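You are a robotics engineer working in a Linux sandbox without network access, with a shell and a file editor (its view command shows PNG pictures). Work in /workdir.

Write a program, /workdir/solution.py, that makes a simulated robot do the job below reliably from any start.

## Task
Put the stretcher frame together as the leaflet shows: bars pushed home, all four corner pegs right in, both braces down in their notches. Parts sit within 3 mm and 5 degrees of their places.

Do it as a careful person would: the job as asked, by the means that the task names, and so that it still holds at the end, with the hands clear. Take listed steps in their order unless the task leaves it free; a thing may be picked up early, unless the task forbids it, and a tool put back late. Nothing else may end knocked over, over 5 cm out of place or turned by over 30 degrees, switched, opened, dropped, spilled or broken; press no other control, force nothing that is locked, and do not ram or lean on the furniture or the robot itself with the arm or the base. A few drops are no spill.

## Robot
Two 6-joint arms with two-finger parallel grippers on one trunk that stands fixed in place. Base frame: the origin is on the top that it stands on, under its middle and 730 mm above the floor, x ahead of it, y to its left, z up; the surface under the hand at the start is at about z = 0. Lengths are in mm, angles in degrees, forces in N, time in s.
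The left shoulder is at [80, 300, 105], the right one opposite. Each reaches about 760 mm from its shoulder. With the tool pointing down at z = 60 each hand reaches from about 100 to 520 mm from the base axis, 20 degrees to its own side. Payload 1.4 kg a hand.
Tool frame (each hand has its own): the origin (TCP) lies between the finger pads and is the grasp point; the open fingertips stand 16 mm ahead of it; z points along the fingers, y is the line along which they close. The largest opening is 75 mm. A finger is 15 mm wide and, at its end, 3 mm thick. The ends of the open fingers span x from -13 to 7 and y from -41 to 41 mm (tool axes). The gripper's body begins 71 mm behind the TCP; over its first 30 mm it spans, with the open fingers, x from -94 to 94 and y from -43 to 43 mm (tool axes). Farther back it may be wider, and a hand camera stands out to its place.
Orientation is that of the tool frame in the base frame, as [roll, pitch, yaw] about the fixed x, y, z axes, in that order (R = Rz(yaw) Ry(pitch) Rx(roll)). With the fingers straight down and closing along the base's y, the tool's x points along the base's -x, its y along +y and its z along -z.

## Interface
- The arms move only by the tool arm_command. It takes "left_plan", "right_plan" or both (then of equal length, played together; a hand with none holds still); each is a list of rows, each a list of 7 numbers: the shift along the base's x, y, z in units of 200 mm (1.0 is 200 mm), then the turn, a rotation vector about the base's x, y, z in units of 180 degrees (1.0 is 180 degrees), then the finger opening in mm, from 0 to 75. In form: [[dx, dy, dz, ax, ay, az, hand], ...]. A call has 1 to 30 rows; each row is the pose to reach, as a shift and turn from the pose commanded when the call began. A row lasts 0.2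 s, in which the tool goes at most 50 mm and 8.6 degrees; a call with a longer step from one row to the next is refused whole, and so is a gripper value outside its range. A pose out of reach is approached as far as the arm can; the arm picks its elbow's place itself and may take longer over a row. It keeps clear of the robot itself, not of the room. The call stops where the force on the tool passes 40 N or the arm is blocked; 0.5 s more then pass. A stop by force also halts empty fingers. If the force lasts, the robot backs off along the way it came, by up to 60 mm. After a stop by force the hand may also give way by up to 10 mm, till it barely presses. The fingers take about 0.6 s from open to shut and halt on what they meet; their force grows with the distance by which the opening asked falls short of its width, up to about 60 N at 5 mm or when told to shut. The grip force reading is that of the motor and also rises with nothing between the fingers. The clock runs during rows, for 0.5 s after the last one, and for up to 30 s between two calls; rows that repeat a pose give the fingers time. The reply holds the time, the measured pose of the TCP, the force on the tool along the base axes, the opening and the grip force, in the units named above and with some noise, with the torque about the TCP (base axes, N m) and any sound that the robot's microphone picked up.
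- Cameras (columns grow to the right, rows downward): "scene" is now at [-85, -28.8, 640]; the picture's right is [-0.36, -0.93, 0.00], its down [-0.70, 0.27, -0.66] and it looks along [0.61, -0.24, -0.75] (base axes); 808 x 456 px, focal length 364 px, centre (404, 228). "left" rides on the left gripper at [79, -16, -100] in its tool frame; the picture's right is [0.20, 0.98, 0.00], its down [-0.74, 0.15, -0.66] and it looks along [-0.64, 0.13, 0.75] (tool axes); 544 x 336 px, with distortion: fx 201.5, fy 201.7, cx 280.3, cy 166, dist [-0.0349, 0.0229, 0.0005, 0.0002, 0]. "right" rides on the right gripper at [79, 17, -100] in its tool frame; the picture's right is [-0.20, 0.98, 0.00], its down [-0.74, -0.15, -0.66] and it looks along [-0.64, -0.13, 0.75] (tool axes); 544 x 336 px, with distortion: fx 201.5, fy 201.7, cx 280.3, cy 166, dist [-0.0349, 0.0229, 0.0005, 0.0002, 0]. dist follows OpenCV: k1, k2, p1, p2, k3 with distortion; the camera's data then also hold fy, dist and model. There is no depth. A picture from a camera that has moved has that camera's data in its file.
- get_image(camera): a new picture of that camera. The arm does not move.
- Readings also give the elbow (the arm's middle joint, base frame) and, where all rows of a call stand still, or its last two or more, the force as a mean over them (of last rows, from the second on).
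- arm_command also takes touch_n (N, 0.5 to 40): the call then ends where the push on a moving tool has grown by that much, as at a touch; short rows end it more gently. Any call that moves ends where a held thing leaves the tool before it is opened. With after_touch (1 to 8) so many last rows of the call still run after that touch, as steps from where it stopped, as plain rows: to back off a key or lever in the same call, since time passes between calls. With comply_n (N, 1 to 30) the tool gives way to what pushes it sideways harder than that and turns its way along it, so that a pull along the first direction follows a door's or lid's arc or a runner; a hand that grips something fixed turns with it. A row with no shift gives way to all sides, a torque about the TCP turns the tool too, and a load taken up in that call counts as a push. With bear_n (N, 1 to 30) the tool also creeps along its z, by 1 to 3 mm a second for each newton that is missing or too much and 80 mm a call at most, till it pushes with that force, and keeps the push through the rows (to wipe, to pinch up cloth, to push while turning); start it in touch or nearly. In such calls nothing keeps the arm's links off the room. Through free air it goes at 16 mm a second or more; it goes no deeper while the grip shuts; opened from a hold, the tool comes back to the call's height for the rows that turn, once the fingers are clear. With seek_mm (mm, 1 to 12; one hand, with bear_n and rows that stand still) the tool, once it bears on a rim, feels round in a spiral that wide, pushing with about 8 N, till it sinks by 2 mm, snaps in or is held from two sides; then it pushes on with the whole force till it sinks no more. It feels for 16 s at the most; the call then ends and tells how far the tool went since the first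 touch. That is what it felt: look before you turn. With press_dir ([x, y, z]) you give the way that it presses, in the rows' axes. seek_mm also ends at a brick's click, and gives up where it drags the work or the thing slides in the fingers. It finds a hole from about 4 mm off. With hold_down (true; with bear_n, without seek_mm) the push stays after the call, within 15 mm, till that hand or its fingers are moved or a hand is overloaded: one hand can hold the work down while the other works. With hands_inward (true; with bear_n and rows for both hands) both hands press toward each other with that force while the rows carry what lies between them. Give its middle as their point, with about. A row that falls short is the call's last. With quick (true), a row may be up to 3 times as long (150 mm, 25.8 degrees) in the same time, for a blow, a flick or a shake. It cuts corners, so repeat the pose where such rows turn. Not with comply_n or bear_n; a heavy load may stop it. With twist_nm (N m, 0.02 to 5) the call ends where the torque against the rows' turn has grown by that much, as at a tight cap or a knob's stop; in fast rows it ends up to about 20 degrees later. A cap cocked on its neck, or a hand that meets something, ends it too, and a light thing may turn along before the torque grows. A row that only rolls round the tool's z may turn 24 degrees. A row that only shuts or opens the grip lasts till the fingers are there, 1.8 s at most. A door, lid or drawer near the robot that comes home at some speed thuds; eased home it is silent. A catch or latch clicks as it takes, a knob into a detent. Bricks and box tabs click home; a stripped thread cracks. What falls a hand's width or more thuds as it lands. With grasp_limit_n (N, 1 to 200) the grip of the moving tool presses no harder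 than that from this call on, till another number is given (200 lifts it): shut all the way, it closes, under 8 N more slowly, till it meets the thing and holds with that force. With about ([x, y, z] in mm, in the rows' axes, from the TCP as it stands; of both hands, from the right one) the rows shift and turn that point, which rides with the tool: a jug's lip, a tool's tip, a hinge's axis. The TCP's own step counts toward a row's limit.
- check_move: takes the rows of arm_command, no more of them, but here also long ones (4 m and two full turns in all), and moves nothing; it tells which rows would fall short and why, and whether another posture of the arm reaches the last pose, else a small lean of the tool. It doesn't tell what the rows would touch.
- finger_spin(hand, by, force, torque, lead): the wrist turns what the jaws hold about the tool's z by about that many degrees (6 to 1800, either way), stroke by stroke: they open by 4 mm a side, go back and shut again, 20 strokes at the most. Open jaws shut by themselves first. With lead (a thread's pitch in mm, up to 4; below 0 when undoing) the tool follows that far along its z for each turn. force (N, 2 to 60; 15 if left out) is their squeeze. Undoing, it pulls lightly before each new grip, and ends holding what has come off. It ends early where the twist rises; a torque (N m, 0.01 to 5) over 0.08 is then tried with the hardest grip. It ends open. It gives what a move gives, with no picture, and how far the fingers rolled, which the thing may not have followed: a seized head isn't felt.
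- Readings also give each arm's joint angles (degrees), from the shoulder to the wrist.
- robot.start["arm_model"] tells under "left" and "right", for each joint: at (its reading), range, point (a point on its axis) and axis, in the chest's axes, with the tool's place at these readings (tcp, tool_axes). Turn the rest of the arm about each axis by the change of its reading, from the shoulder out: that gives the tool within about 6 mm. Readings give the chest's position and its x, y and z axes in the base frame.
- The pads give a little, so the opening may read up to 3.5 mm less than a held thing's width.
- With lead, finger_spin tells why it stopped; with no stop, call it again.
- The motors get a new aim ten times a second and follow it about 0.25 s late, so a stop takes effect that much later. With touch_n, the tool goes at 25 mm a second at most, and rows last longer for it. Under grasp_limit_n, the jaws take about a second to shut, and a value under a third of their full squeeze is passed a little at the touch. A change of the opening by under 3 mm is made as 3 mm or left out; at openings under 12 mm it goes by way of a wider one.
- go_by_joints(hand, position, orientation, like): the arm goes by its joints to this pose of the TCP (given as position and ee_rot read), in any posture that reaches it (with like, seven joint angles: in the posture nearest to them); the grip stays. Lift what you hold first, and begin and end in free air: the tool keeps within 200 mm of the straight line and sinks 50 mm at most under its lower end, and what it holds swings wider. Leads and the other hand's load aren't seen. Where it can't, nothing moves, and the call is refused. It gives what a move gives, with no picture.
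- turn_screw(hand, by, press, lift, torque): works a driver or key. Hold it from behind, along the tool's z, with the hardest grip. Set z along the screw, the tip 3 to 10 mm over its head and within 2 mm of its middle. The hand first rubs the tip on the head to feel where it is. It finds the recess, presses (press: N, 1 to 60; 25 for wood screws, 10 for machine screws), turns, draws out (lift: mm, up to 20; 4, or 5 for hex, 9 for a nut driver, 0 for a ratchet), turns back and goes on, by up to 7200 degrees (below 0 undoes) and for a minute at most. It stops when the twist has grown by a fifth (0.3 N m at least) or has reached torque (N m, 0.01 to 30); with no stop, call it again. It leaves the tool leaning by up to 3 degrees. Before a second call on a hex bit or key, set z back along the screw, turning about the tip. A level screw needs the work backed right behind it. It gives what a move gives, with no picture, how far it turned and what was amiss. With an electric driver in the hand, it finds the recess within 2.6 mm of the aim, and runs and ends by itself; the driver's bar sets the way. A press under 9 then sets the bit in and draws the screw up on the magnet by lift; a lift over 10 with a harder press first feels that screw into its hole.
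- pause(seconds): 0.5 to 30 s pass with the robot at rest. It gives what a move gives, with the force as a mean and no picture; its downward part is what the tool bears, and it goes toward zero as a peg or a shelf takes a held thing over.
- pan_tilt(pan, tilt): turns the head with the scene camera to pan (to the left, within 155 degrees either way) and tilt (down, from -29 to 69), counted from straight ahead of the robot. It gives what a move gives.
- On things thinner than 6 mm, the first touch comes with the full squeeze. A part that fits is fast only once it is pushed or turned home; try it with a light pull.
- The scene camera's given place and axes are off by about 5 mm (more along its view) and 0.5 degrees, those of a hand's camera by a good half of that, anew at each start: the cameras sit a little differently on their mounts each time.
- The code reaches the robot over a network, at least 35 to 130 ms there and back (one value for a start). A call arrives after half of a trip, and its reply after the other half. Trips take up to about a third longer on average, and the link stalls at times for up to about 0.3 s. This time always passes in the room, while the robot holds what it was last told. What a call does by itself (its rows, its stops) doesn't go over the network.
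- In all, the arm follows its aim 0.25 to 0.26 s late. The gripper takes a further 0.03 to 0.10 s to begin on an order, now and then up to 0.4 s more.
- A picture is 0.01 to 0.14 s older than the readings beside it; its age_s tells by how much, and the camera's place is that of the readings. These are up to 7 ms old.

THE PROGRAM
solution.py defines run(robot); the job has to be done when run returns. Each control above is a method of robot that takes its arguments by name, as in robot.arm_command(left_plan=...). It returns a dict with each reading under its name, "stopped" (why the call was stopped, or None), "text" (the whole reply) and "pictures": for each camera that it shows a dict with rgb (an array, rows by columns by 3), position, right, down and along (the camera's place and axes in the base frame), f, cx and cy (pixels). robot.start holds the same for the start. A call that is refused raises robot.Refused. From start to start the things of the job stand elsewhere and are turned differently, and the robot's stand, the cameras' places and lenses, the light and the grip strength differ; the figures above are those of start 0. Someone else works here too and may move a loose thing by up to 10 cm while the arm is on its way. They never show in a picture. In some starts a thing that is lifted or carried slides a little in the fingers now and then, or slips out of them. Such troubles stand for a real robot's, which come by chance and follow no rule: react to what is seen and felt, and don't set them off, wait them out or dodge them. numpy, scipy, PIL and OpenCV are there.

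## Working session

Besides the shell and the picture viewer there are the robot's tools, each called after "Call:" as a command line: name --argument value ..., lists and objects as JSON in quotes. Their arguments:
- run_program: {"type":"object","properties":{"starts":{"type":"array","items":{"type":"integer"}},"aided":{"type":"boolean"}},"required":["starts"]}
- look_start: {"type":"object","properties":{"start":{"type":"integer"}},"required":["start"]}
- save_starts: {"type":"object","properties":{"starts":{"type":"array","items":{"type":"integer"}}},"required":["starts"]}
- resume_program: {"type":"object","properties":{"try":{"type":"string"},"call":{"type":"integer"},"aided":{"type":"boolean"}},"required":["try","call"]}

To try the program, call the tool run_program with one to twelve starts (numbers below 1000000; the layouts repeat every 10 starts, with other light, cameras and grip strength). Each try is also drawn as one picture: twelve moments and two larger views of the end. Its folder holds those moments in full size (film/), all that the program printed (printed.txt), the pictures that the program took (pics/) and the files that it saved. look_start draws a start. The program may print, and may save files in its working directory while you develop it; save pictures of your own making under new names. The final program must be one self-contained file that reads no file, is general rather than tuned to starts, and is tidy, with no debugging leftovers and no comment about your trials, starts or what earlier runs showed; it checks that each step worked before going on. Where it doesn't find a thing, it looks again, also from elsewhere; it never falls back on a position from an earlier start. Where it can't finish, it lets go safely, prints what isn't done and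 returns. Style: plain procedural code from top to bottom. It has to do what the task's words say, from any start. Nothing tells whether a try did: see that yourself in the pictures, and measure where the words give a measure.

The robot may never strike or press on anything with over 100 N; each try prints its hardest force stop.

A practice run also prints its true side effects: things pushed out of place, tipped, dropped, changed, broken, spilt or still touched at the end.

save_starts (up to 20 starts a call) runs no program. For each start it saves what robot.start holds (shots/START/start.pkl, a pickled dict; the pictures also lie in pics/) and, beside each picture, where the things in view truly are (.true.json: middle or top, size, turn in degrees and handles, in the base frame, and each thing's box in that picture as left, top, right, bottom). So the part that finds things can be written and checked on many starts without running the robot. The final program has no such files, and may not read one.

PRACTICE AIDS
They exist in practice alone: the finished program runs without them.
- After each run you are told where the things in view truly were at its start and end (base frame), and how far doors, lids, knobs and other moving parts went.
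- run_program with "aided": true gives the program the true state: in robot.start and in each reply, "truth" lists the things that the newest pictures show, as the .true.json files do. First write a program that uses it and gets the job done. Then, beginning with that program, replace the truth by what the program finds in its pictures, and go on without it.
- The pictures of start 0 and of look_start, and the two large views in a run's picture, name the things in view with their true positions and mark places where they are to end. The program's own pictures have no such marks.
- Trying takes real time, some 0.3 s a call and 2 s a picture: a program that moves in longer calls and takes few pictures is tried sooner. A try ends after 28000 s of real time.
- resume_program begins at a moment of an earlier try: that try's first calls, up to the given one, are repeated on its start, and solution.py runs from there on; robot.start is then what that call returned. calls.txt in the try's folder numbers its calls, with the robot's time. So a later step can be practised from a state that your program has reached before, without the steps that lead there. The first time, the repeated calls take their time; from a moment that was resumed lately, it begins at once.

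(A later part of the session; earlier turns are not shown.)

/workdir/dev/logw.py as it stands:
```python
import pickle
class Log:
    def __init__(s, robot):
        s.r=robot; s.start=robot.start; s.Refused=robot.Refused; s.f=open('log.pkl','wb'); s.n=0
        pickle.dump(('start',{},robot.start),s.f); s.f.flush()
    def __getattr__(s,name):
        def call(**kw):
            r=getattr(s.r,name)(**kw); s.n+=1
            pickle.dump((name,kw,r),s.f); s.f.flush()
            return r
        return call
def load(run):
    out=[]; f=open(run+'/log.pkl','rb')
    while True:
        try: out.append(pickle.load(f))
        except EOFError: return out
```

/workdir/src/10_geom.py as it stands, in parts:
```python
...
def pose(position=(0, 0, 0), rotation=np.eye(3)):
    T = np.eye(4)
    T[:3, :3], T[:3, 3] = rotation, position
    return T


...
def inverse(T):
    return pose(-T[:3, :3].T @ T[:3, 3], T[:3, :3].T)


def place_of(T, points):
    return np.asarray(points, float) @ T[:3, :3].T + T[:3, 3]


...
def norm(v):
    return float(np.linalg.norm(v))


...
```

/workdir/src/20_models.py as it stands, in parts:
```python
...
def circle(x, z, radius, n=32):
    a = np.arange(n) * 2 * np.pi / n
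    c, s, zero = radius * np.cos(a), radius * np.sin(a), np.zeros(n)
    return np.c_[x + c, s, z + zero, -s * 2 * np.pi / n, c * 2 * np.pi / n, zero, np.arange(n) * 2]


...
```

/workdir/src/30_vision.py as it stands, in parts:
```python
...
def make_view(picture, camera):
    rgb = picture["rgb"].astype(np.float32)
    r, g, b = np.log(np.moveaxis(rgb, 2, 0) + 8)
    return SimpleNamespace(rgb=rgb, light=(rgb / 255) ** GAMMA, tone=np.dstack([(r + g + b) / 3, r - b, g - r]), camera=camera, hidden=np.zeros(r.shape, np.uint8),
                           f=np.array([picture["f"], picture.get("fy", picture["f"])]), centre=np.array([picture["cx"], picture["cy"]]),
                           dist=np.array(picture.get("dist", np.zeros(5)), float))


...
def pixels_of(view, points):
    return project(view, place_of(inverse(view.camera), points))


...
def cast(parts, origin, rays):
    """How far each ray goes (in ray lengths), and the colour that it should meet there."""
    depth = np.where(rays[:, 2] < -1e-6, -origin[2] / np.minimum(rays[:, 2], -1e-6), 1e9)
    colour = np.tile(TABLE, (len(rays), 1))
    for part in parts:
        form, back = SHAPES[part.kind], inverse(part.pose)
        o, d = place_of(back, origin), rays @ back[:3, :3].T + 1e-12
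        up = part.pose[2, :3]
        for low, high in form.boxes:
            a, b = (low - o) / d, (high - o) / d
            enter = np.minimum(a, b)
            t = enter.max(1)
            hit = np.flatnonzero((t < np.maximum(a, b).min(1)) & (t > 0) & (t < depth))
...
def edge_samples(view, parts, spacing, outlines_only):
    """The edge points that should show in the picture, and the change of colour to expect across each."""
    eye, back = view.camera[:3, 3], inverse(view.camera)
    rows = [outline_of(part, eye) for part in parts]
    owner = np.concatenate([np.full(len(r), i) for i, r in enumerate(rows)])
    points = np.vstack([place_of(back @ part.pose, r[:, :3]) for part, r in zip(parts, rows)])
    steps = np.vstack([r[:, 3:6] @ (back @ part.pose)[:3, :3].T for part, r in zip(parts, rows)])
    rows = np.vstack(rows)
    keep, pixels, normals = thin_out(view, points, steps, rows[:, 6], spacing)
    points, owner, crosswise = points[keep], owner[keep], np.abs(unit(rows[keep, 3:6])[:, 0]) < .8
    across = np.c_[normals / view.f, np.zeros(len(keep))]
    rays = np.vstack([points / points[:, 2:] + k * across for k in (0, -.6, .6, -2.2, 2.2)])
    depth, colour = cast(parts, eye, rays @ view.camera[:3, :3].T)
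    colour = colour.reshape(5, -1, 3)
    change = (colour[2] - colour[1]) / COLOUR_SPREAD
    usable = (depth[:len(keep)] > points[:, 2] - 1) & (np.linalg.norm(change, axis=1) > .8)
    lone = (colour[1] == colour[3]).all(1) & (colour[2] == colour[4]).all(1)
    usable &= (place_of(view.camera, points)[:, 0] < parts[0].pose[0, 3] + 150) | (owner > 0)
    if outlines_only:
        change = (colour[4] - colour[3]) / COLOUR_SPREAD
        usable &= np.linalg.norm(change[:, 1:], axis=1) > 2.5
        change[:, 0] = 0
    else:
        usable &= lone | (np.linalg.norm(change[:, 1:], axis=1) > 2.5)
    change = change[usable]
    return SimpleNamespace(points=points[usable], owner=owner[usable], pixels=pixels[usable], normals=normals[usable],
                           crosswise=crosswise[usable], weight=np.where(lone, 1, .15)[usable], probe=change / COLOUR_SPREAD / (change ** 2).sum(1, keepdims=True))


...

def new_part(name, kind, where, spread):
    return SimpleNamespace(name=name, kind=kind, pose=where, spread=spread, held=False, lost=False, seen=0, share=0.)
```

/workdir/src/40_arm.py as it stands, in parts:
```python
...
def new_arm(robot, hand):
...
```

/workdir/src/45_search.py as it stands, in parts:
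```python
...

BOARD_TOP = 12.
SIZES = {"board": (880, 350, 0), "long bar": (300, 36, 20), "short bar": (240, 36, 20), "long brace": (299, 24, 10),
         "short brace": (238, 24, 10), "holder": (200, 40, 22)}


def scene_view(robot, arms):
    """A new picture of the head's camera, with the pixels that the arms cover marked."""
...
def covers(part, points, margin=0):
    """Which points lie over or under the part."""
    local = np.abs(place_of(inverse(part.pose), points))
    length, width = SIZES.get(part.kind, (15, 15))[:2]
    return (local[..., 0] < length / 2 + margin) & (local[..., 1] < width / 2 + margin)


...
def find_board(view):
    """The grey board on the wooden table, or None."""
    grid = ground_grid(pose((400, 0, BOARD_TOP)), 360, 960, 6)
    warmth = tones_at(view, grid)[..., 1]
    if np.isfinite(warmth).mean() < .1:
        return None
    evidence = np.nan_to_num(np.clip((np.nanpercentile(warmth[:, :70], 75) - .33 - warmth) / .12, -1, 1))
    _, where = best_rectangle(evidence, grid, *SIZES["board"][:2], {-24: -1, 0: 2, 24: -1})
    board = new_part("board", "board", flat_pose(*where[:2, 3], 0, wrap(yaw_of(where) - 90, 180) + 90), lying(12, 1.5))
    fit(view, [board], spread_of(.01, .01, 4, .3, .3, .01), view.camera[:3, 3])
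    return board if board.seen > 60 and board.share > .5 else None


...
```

View /workdir/tmp/m.png

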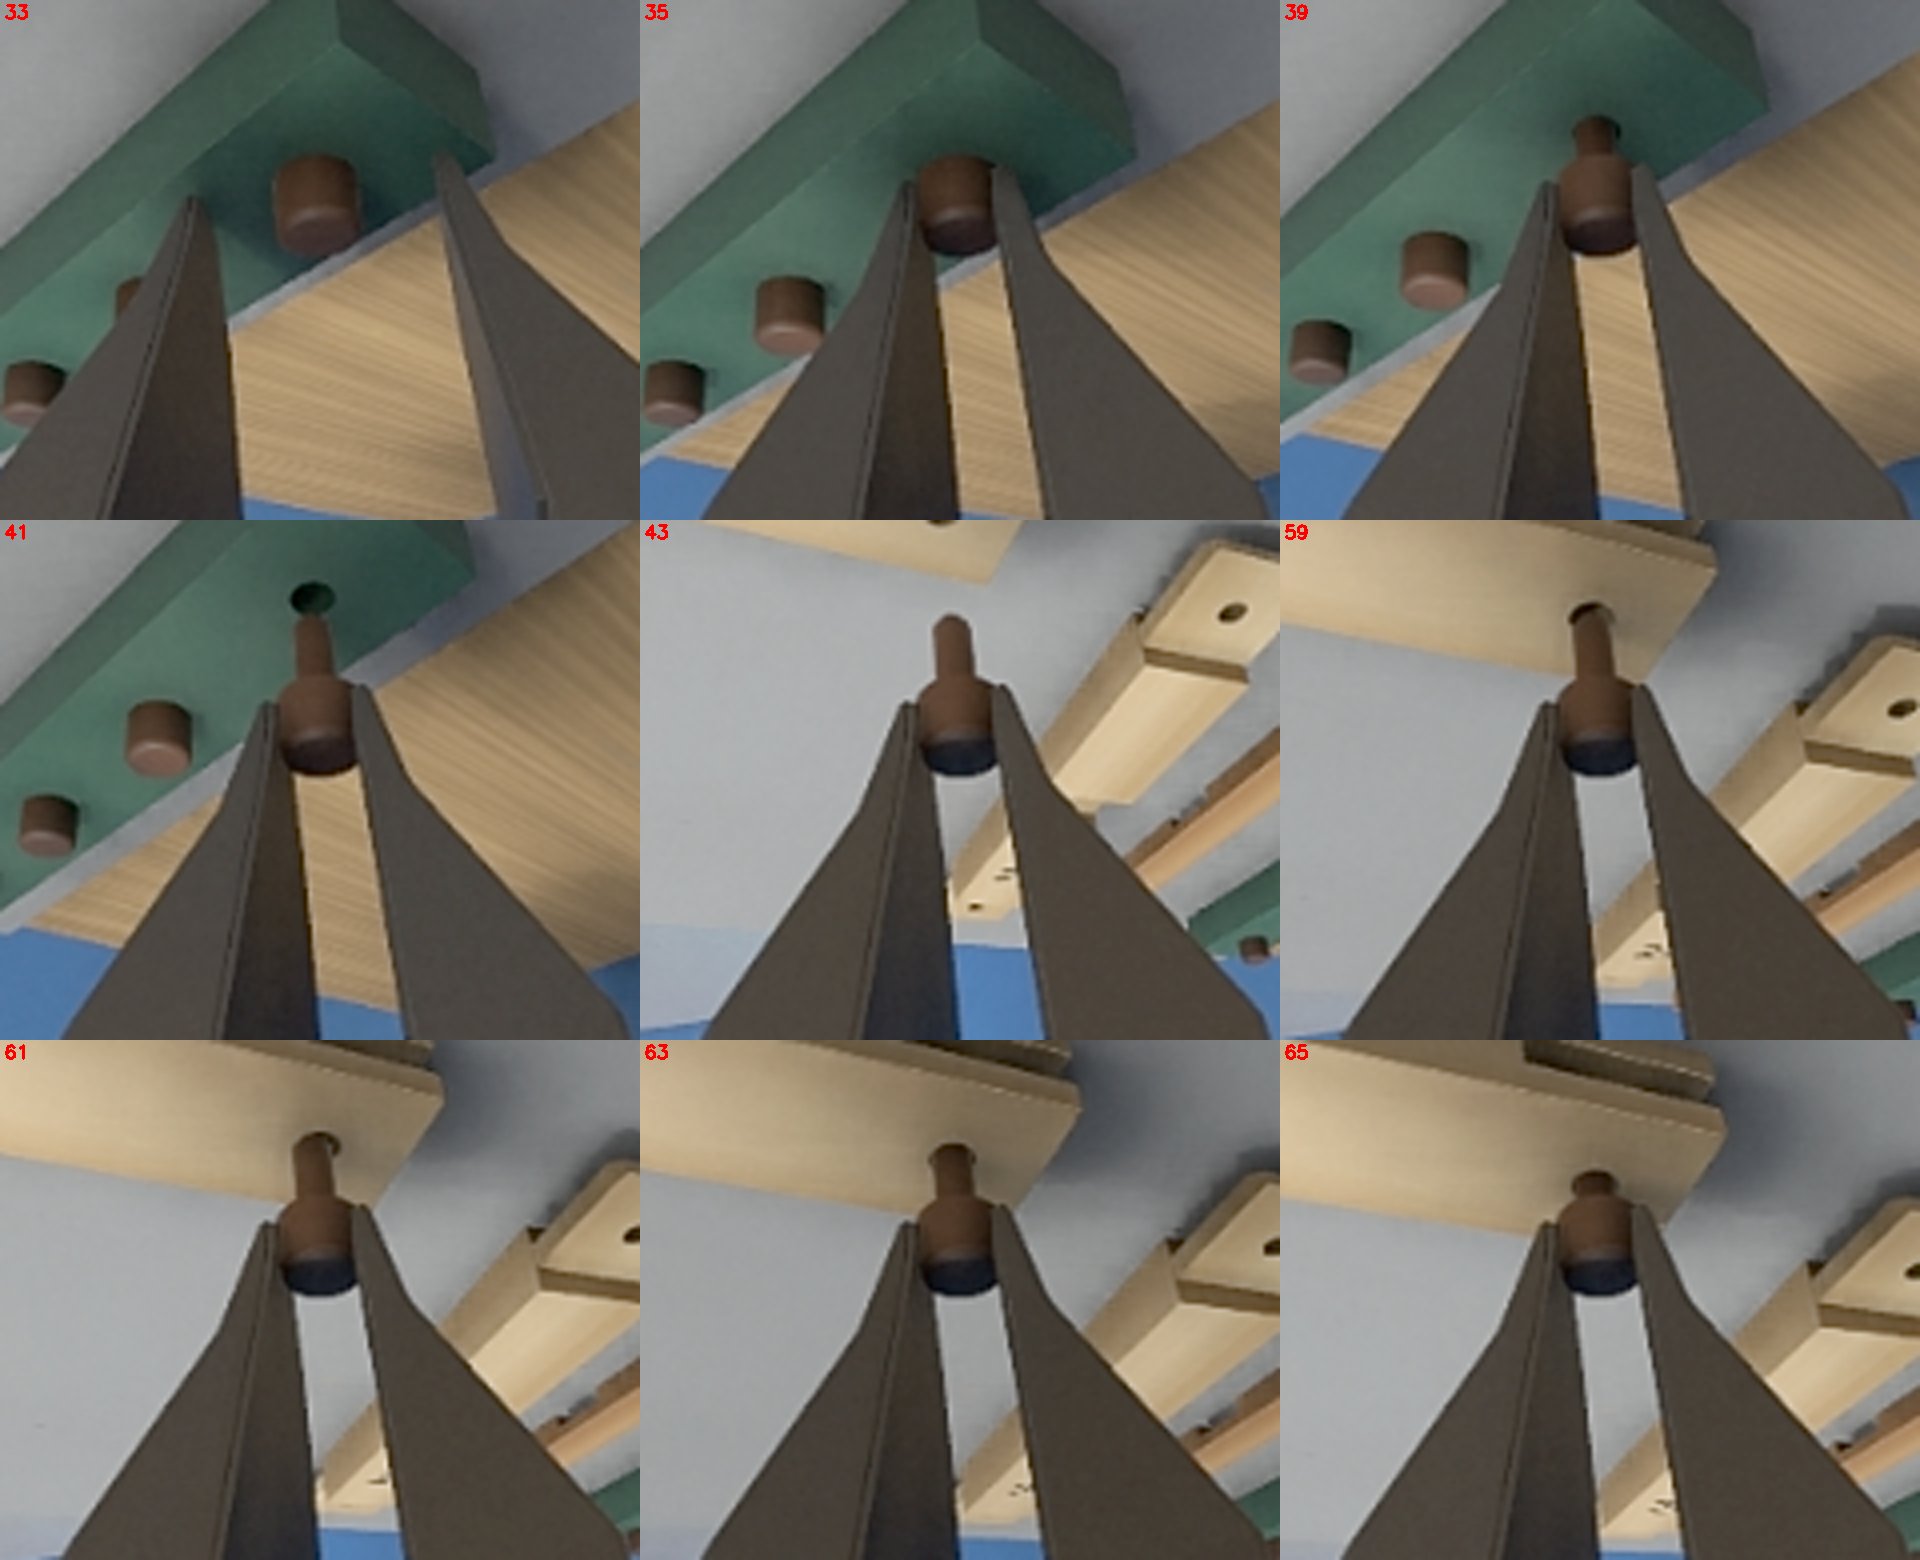

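```bash
cd /workdir && cat > dev/t14.py <<'E'
from dv import *
f=open('/workdir/runs/013_start1/looks.pkl','rb'); D={}
while True:
    try: r=pickle.load(f); D[r[0]]=r
    except EOFError: break
def inhand(n):
    _,pic,cam,parts,mount,*_=D[n]
    return [inverse(cam@inverse(mount))@p['pose'] for p in parts if p['held']][0]
prof=eval(sys.argv[1]); ims=[]
for n,ref in ((35,35),(43,39),(50,39),(87,87),(95,89),(99,89)):
    _,pic,cam,parts,mount,*_=D[n]
    v=make_view(pic,mount); T=inhand(ref); x0,y0,s=255,105,12
    im=pic['rgb'][y0:y0+60,x0:x0+45,::-1]; im=cv2.resize((255*(im/255)**.65).astype(np.uint8),None,fx=s,fy=s,interpolation=cv2.INTER_CUBIC)
    for r,z in prof:
        for p in pixels_of(v,place_of(T,circle(0,z,r,40)[:,:3])):
            cv2.circle(im,tuple(np.round(((p-(x0,y0)+.5)*s-.5)*8).astype(int)),9,(0,255,0),-1,cv2.LINE_AA,3)
    ims.append(im)
cv2.imwrite('/workdir/tmp/m.png',np.vstack([np.hstack(ims[:3]),np.hstack(ims[3:])]))
E
cd dev && python3 t14.py "[(6.4,12),(7.4,11),(7.4,0),(3.4,-16),(1.6,-19)]"
```

```text
(no output)
```

View /workdir/tmp/m.png

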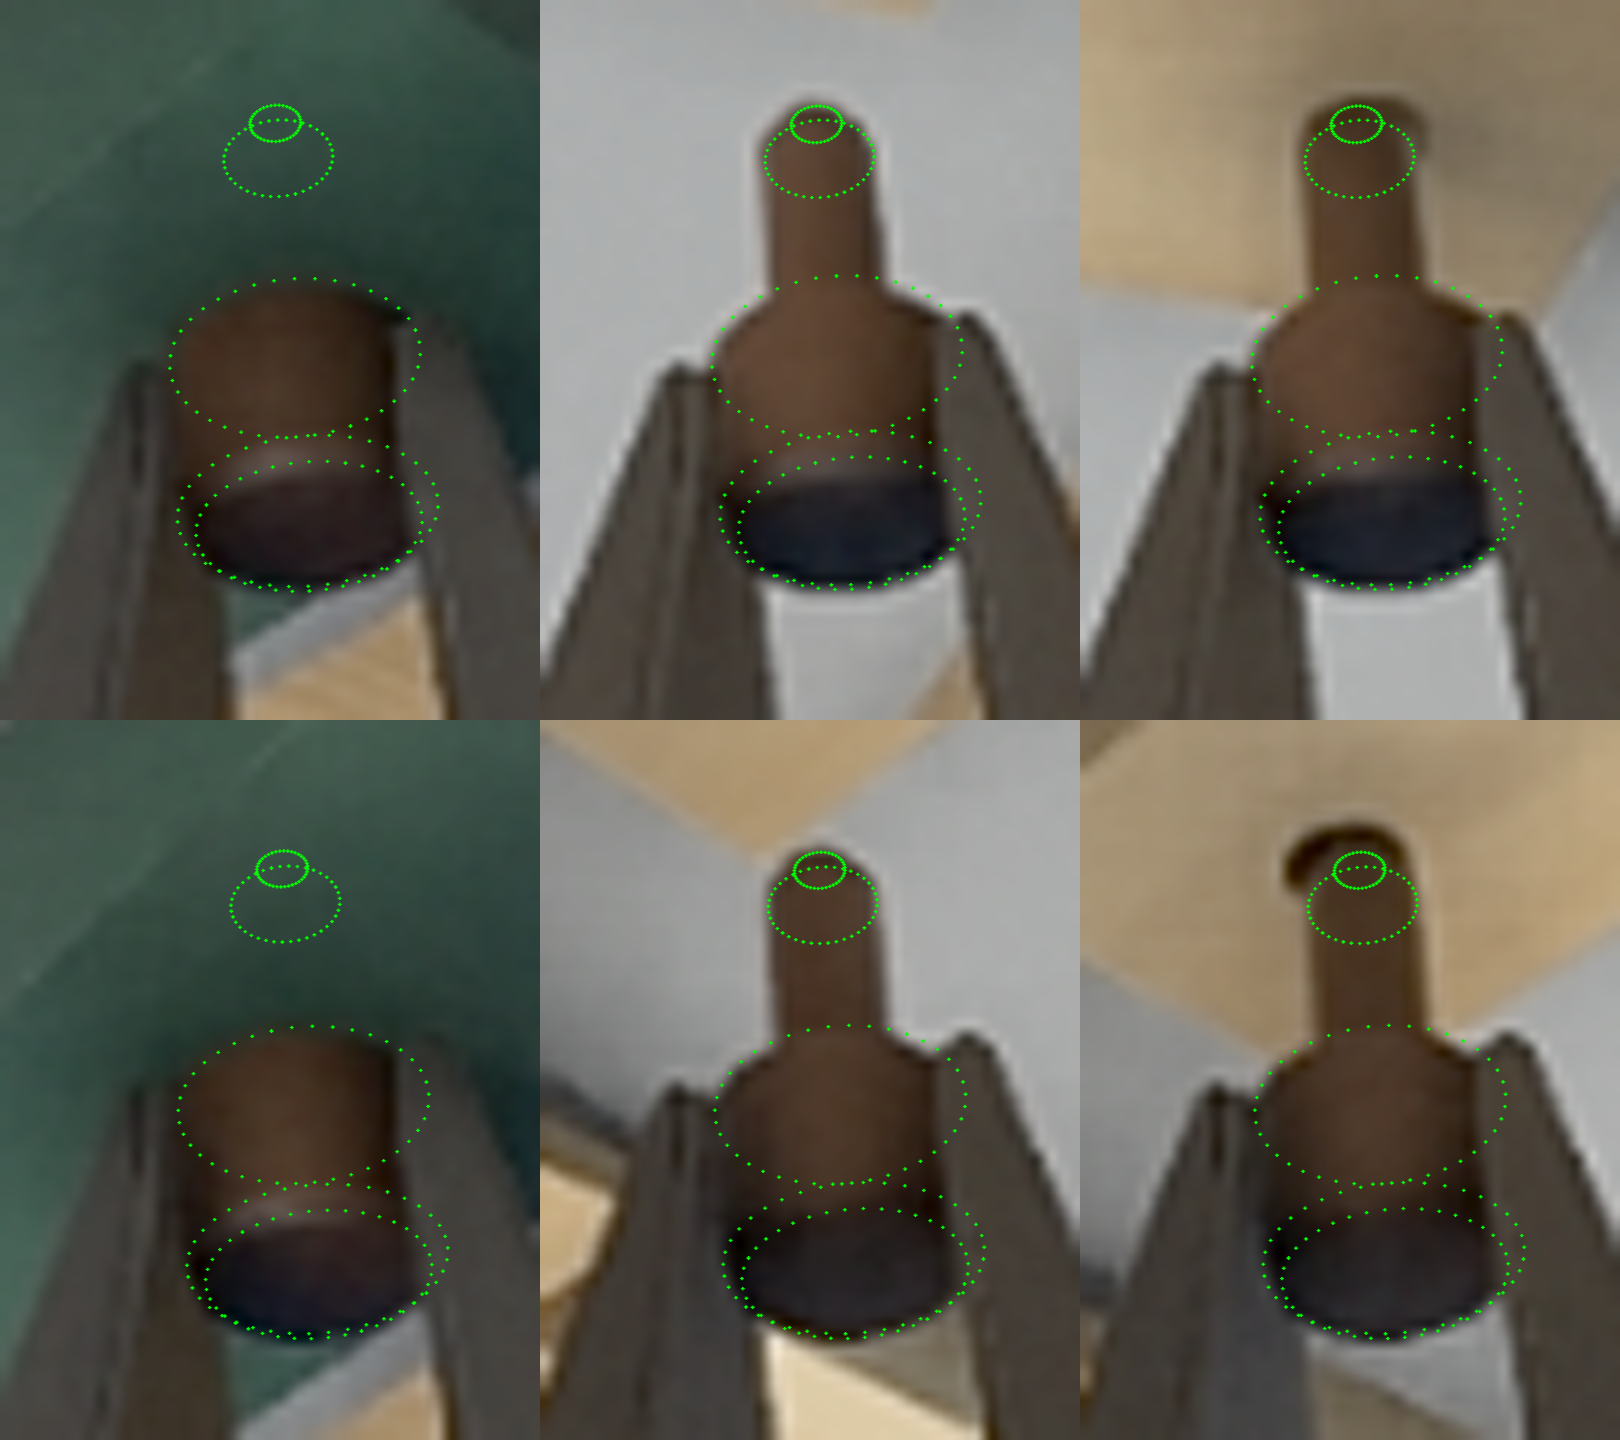

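```bash
cd /workdir && cat > src/20_models.py <<'E'


# ---------------------------------------------------------------- the parts' shapes
# A part's own frame: x along it, z up from its underside (a peg's: from under its head).

BOARD_TOP, BAR_TOP, BAR_HALF, NOTCH_HALF, NOTCH_FLOOR = 12., 20.5, 17.9, 12.55, 9.5
LONG_HOLE, SHORT_HOLE = 132., 102.
BRACE_TOP, BRACE_HALF, LAP_HALF, LAP_FLOOR = 10.3, 11.9, 12.6, 4.9
HOLDER_TOP, HEAD_TOP, PEG_TIP = 22.5, 11.8, np.array([0, 0, -19.3])
SIZES = {"board": (880, 350, BOARD_TOP), "long bar": (300, 36, BAR_TOP), "short bar": (240, 36, BAR_TOP), "long brace": (299, 24, BRACE_TOP),
         "short brace": (238, 24, BRACE_TOP), "holder": (200, 40, HOLDER_TOP), "peg": (15, 15, HEAD_TOP)}

# Rough colours, as [log brightness, log red/blue, log green/red].
WOOD, BRACE, GREY = np.array([.15, .45, -.16]), np.array([-.05, .68, -.29]), np.array([0., 0, 0])
GREEN, BROWN, TABLE = np.array([-.85, -.2, .35]), np.array([-1.15, .46, -.29]), np.array([-.1, .66, -.23])
SHADE = np.array([-.65, .05, -.02])


def segment(a, b, spacing=1.0):
    """Points along an edge, as rows of [place, step to the next, number]."""
    a, b = np.array(a, float), np.array(b, float)
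    n = max(1, round(norm(b - a) / spacing) - 1)
    t = np.arange(1, n + 1)[:, None] / (n + 1)
    return np.c_[a + t * (b - a), np.tile((b - a) / (n + 1), (n, 1)), np.arange(n) - n // 2]


def circle(x, z, radius, n=32):
    a = np.arange(n) * 2 * np.pi / n
    c, s, zero = radius * np.cos(a), radius * np.sin(a), np.zeros(n)
    return np.c_[x + c, s, z + zero, -s * 2 * np.pi / n, c * 2 * np.pi / n, zero, np.arange(n) * 2]


def extruded(half_outline, half_width, spacing=1.0):
    """The edges of a part whose side view is this outline and its mirror image."""
    outline = list(half_outline) + [(-x, z) for x, z in reversed(half_outline)]
    edges = []
    for (x0, z0), (x1, z1) in zip(outline, outline[1:] + outline[:1]):
        edges.append(segment((x0, -half_width, z0), (x0, half_width, z0), spacing))
        edges += [segment((x0, y, z0), (x1, y, z1), spacing) for y in (-half_width, half_width)]
    return edges


def shape(colour, side, edges, slabs=(), holes=(), rods=(), slot=None):
    """slabs: (x0, x1, half width, z0, z1), mirrored in x, as is the shaded slot; holes: (x, z, radius); rods: (radius, z0, z1)."""
    boxes = np.array([[(a, -y, z0), (b, y, z1)] for x0, x1, y, z0, z1 in slabs
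                      for a, b in (((x0, x1), (-x1, -x0)) if x0 else ((-x1, x1),))])
    edges = edges + [circle(*hole) for hole in holes] + [circle(0, z, r) for r, z0, z1 in rods for z in (z0, z1)]
    return SimpleNamespace(colour=colour, side=side, edges=np.vstack(edges), boxes=boxes, holes=holes, rods=rods, slot=slot)


def long_bar_shape(end=150, slot=114, low=7.1, high=14):
    outline = [(end, 0), (end, low), (slot, low), (slot, high), (end, high), (end, BAR_TOP), (NOTCH_HALF, BAR_TOP), (NOTCH_HALF, NOTCH_FLOOR)]
    slabs = [(0, end, BAR_HALF, 0, low), (0, slot, BAR_HALF, low, NOTCH_FLOOR), (NOTCH_HALF, slot, BAR_HALF, NOTCH_FLOOR, high),
             (NOTCH_HALF, end, BAR_HALF, high, BAR_TOP)]
    return shape(WOOD, WOOD + SHADE, extruded(outline, BAR_HALF), slabs, [(x, BAR_TOP, 4.05) for x in (-LONG_HOLE, LONG_HOLE)],
                 slot=(slot - .1, end - .01, BAR_HALF - .01, low - .01, high + .01))


def short_bar_shape(shoulder=84, taper=115.8, tip=119.8, low=6.9, high=13.5, half=17.8):
    edges = extruded([(shoulder, 0), (shoulder, BAR_TOP), (NOTCH_HALF, BAR_TOP), (NOTCH_HALF, NOTCH_FLOOR)], BAR_HALF)
    for s in (-1, 1):
        edges += [segment((s * tip, 3 - half, z), (s * tip, half - 3, z)) for z in (low + 1.5, high - 1.4)]
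        for z in (low, high):
            edges.append(segment((s * shoulder, -half, z), (s * shoulder, half, z)))
            edges += [segment((s * shoulder, y, z), (s * taper, y, z)) for y in (-half, half)]
    slabs = [(0, shoulder, BAR_HALF, 0, NOTCH_FLOOR), (NOTCH_HALF, shoulder, BAR_HALF, NOTCH_FLOOR, BAR_TOP),
             (shoulder, taper, half, low, high), (shoulder, tip, half - 3, low + 1.5, high - 1.4)]
    return shape(WOOD, WOOD + SHADE, edges, slabs, [(x, high, 3.8) for x in (-SHORT_HOLE, SHORT_HOLE)])


SHAPES = {
    "board": shape(GREY, TABLE + SHADE, extruded([(440, 0), (440, BOARD_TOP)], 175, 2), [(0, 440, 175, 0, BOARD_TOP)]),
    "long bar": long_bar_shape(),
    "short bar": short_bar_shape(),
    "short brace": shape(BRACE, BRACE + SHADE, extruded([(119.2, 0), (119.2, BRACE_TOP), (LAP_HALF, BRACE_TOP), (LAP_HALF, LAP_FLOOR)], BRACE_HALF),
                         [(0, 119.2, BRACE_HALF, 0, LAP_FLOOR), (LAP_HALF, 119.2, BRACE_HALF, LAP_FLOOR, BRACE_TOP)]),
    "long brace": shape(BRACE, BRACE + SHADE, extruded([(LAP_HALF, LAP_FLOOR), (LAP_HALF, 0), (149.5, 0), (149.5, BRACE_TOP)], BRACE_HALF),
                        [(LAP_HALF, 149.5, BRACE_HALF, 0, LAP_FLOOR), (0, 149.5, BRACE_HALF, LAP_FLOOR, BRACE_TOP)]),
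    "holder": shape(GREEN, GREEN, extruded([(100.3, 0), (100.3, HOLDER_TOP)], 20), [(0, 100.3, 20, 0, HOLDER_TOP)]),
    "peg": shape(BROWN, BROWN, [], rods=[(7.3, .2, HEAD_TOP - .5), (3.5, -16.3, .2), (1.9, PEG_TIP[2], -16.3)]),
}
E
python3 - <<'E'
import re
p='/workdir/src/30_vision.py'; s=open(p).read()
s=s.replace('''    """How far each ray goes (in ray lengths), and the colour that it should meet there."""
    depth = np.where(rays[:, 2] < -1e-6, -origin[2] / np.minimum(rays[:, 2], -1e-6), 1e9)
    colour = np.tile(TABLE, (len(rays), 1))
''','''    """How far each ray goes (in ray lengths), and the colour that it should meet there: none behind the board, the first of the parts."""
    depth = origin[2] / np.maximum(-rays[:, 2], 1e-6)
    ground = place_of(inverse(parts[0].pose), origin + depth[:, None] * rays)
    colour = np.where(((ground[:, 1] < -165) | (np.abs(ground[:, 0]) > 560))[:, None], np.nan, TABLE)
''')
s=s.replace('''    usable &= (place_of(view.camera, points)[:, 0] < parts[0].pose[0, 3] + 150) | (owner > 0)
''','')
s=s.replace('''def new_part(name, kind, where, spread):
    return SimpleNamespace(name=name, kind=kind, pose=where, spread=spread, held=False, lost=False, seen=0, share=0.)
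''','''def new_part(kind, where, spread):
    """`seat` is the part that it sits in and its pose there; `home` is its pose in the finished frame."""
    return SimpleNamespace(kind=kind, pose=where, spread=spread, seat=None, home=None, held=False, lost=False, seen=0, share=0.)
''')
open(p,'w').write(s)
p='/workdir/src/45_search.py'; s=open(p).read()
s=s.replace('''BOARD_TOP = 12.
SIZES = {"board": (880, 350, 0), "long bar": (300, 36, 20), "short bar": (240, 36, 20), "long brace": (299, 24, 10),
         "short brace": (238, 24, 10), "holder": (200, 40, 22)}


''','')
s=s.replace('SIZES.get(part.kind, (15, 15))[:2]','SIZES[part.kind][:2]').replace('new_part("board", "board", ','new_part("board", ')
open(p,'w').write(s)
E
cat > dev/t15.py <<'E'
from dv import *
S=pickle.load(open('/workdir/shots/0/start.pkl','rb'))
arm=new_arm(SimpleNamespace(start=S),'right'); print(arm.limits.T, arm.points, arm.axes,arm.tool)
for st in range(10):
    th=json.load(open(f'/workdir/shots/{st}/pics/000_scene.true.json'))['things']
    S=pickle.load(open(f'/workdir/shots/{st}/start.pkl','rb')); arm=new_arm(SimpleNamespace(start=S),'right')
    print(st,arm.points[0],[(t['name'][:7],t['centre'][:2]) for t in th if 'peg' not in t['name'] and 'stretch' in t['name'] or 'board' in t['name']])
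E
cd dev && python3 t15.py; cat ../shots/0/pics/000_scene.true.json | head -50
```

```text
[[-148.  -88.    2.  -88.    2. -118.]
 [ 173.  118.  175.   88.  178.  118.]] [[  60.  -300.    64.1]
 [  69.3 -317.7  105. ]
 [ 115.8 -406.9  349.1]
 [ 232.4 -630.5  355.8]
 [ 250.7 -665.6  281.8]
 [ 232.3 -630.8  246.5]] [[ 0.    0.    1.  ]
 [ 0.89  0.46  0.  ]
 [ 0.89  0.46  0.  ]
 [ 0.89  0.46  0.  ]
 [-0.46  0.89 -0.  ]
 [-0.01 -0.   -1.  ]] [[  -1.      0.02   -0.01  187.6 ]
 [   0.02    1.     -0.   -630.4 ]
 [   0.01   -0.     -1.    115.7 ]
 [   0.      0.      0.      1.  ]]
0 [  60.  -300.    64.1] [('long st', [250.0, -305.0]), ('long st', [375.0, -680.0]), ('short s', [385.0, -530.0]), ('short s', [365.0, -80.0]), ('work bo', [375.0, -305.0])]
1 [  60.  -300.    64.1] [('long st', [251.0, -314.0]), ('long st', [369.0, -691.0]), ('short s', [382.0, -542.0]), ('short s', [371.0, -91.0]), ('work bo', [376.0, -316.0])]
2 [  60.  -300.    64.1] [('long st', [254.0, -312.0]), ('long st', [382.0, -686.0]), ('short s', [391.0, -536.0]), ('short s', [368.0, -86.0]), ('work bo', [379.0, -311.0])]
3 [  60.  -300.    64.1] [('long st', [250.0, -305.0]), ('long st', [375.0, -680.0]), ('short s', [385.0, -530.0]), ('short s', [365.0, -80.0]), ('work bo', [375.0, -305.0])]
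4 [  60.  -300.    64.1] [('long st', [250.0, -305.0]), ('long st', [375.0, -680.0]), ('short s', [385.0, -530.0]), ('short s', [365.0, -80.0]), ('work bo', [375.0, -305.0])]
5 [  60.  -300.    64.1] [('long st', [306.0, -292.0]), ('long st', [433.0, -666.0]), ('short s', [442.0, -516.0]), ('short s', [419.0, -66.0]), ('work bo', [431.0, -291.0])]
6 [  60.  -300.    64.1] [('long st', [249.0, -296.0]), ('long st', [380.0, -669.0]), ('short s', [387.0, -519.0]), ('short s', [360.0, -69.0]), ('work bo', [374.0, -294.0])]
7 [  60.  -300.    64.1] [('long st', [247.0, -304.0]), ('long st', [372.0, -679.0]), ('short s', [382.0, -529.0]), ('short s', [363.0, -79.0]), ('work bo', [372.0, -304.0])]
8 [  60.  -300.    64.1] [('long st', [296.0, -297.0]), ('long st', [424.0, -671.0]), ('short s', [433.0, -521.0]), ('short s', [410.0, -71.0]), ('work bo', [421.0, -296.0])]
9 [  60.  -300.    64.1] [('long st', [250.0, -305.0]), ('long st', [375.0, -680.0]), ('short s', [385.0, -530.0]), ('short s', [365.0, -80.0]), ('work bo', [375.0, -305.0])]
{"time_s": 0.0, "things": [{"name": "long stretcher bar", "centre": [250.0, -305.0, 23.0], "size": [300.0, 36.0, 21.0], "yaw": 90.0, "tilt": 0, "foot_top_z": [12.0, 33.0], "box": [403, 245, 544, 309]}, {"name": "long stretcher bar", "centre": [375.0, -680.0, 23.0], "size": [300.0, 36.0, 21.0], "yaw": -179.0, "tilt": 0, "foot_top_z": [12.0, 33.0], "box": [542, 151, 602, 210]}, {"name": "short stretcher bar", "centre": [385.0, -530.0, 23.0], "size": [36.0, 239.0, 21.0], "yaw": 88.0, "tilt": 0, "foot_top_z": [12.0, 33.0], "box": [501, 171, 568, 242]}, {"name": "short stretcher bar", "centre": [365.0, -80.0, 23.0], "size": [36.0, 239.0, 21.0], "yaw": 92.0, "tilt": 0, "foot_top_z": [12.0, 33.0], "box": [330, 223, 381, 317]}, {"name": "short cross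 brace", "centre": [375.0, -605.0, 18.0], "size": [238.0, 24.0, 11.0], "yaw": 180.0, "tilt": 0, "foot_top_z": [12.0, 23.0], "box": [527, 167, 591, 235]}, {"name": "long cross brace", "centre": [375.0, -5.0, 18.0], "size": [298.0, 24.0, 11.0], "yaw": 180.0, "tilt": 0, "foot_top_z": [12.0, 23.0], "box": [298, 221, 341, 341]}, {"name": "corner peg", "centre": [460.0, 80.0, 32.0], "size": [15.0, 15.0, 31.0], "yaw": 90.0, "tilt": 0, "foot_top_z": [16.0, 47.0], "box": [262, 244, 271, 253]}, {"name": "corner peg", "centre": [410.0, 80.0, 32.0], "size": [15.0, 15.0, 31.0], "yaw": 90.0, "tilt": 0, "foot_top_z": [16.0, 47.0], "box": [265, 262, 274, 272]}, {"name": "corner peg", "centre": [360.0, 80.0, 32.0], "size": [15.0, 15.0, 31.0], "yaw": 90.0, "tilt": 0, "foot_top_z": [16.0, 47.0], "box": [268, 282, 278, 292]}, {"name": "corner peg", "centre": [310.0, 80.0, 32.0], "size": [15.0, 15.0, 31.0], "yaw": 90.0, "tilt": 0, "foot_top_z": [16.0, 47.0], "box": [272, 303, 282, 313]}, {"name": "leaflet", "centre": [17.0, -629.0, 133.0], "size": [420.0, 193.0, 265.0], "yaw": 89.0, "tilt": 0, "foot_top_z": [0.0, 265.0], "box": [574, 243, 808, 419]}, {"name": "peg holder", "centre": [385.0, 80.0, 24.0], "size": [40.0, 200.0, 23.0], "yaw": 90.0, "tilt": 0, "foot_top_z": [12.0, 35.0], "box": [256, 239, 293, 330]}, {"name": "work board", "centre": [375.0, -305.0, 6.0], "size": [880.0, 350.0, 12.0], "yaw": 90.0, "tilt": 0, "foot_top_z": [0.0, 12.0], "box": [241, 148, 658, 383]}]}
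```

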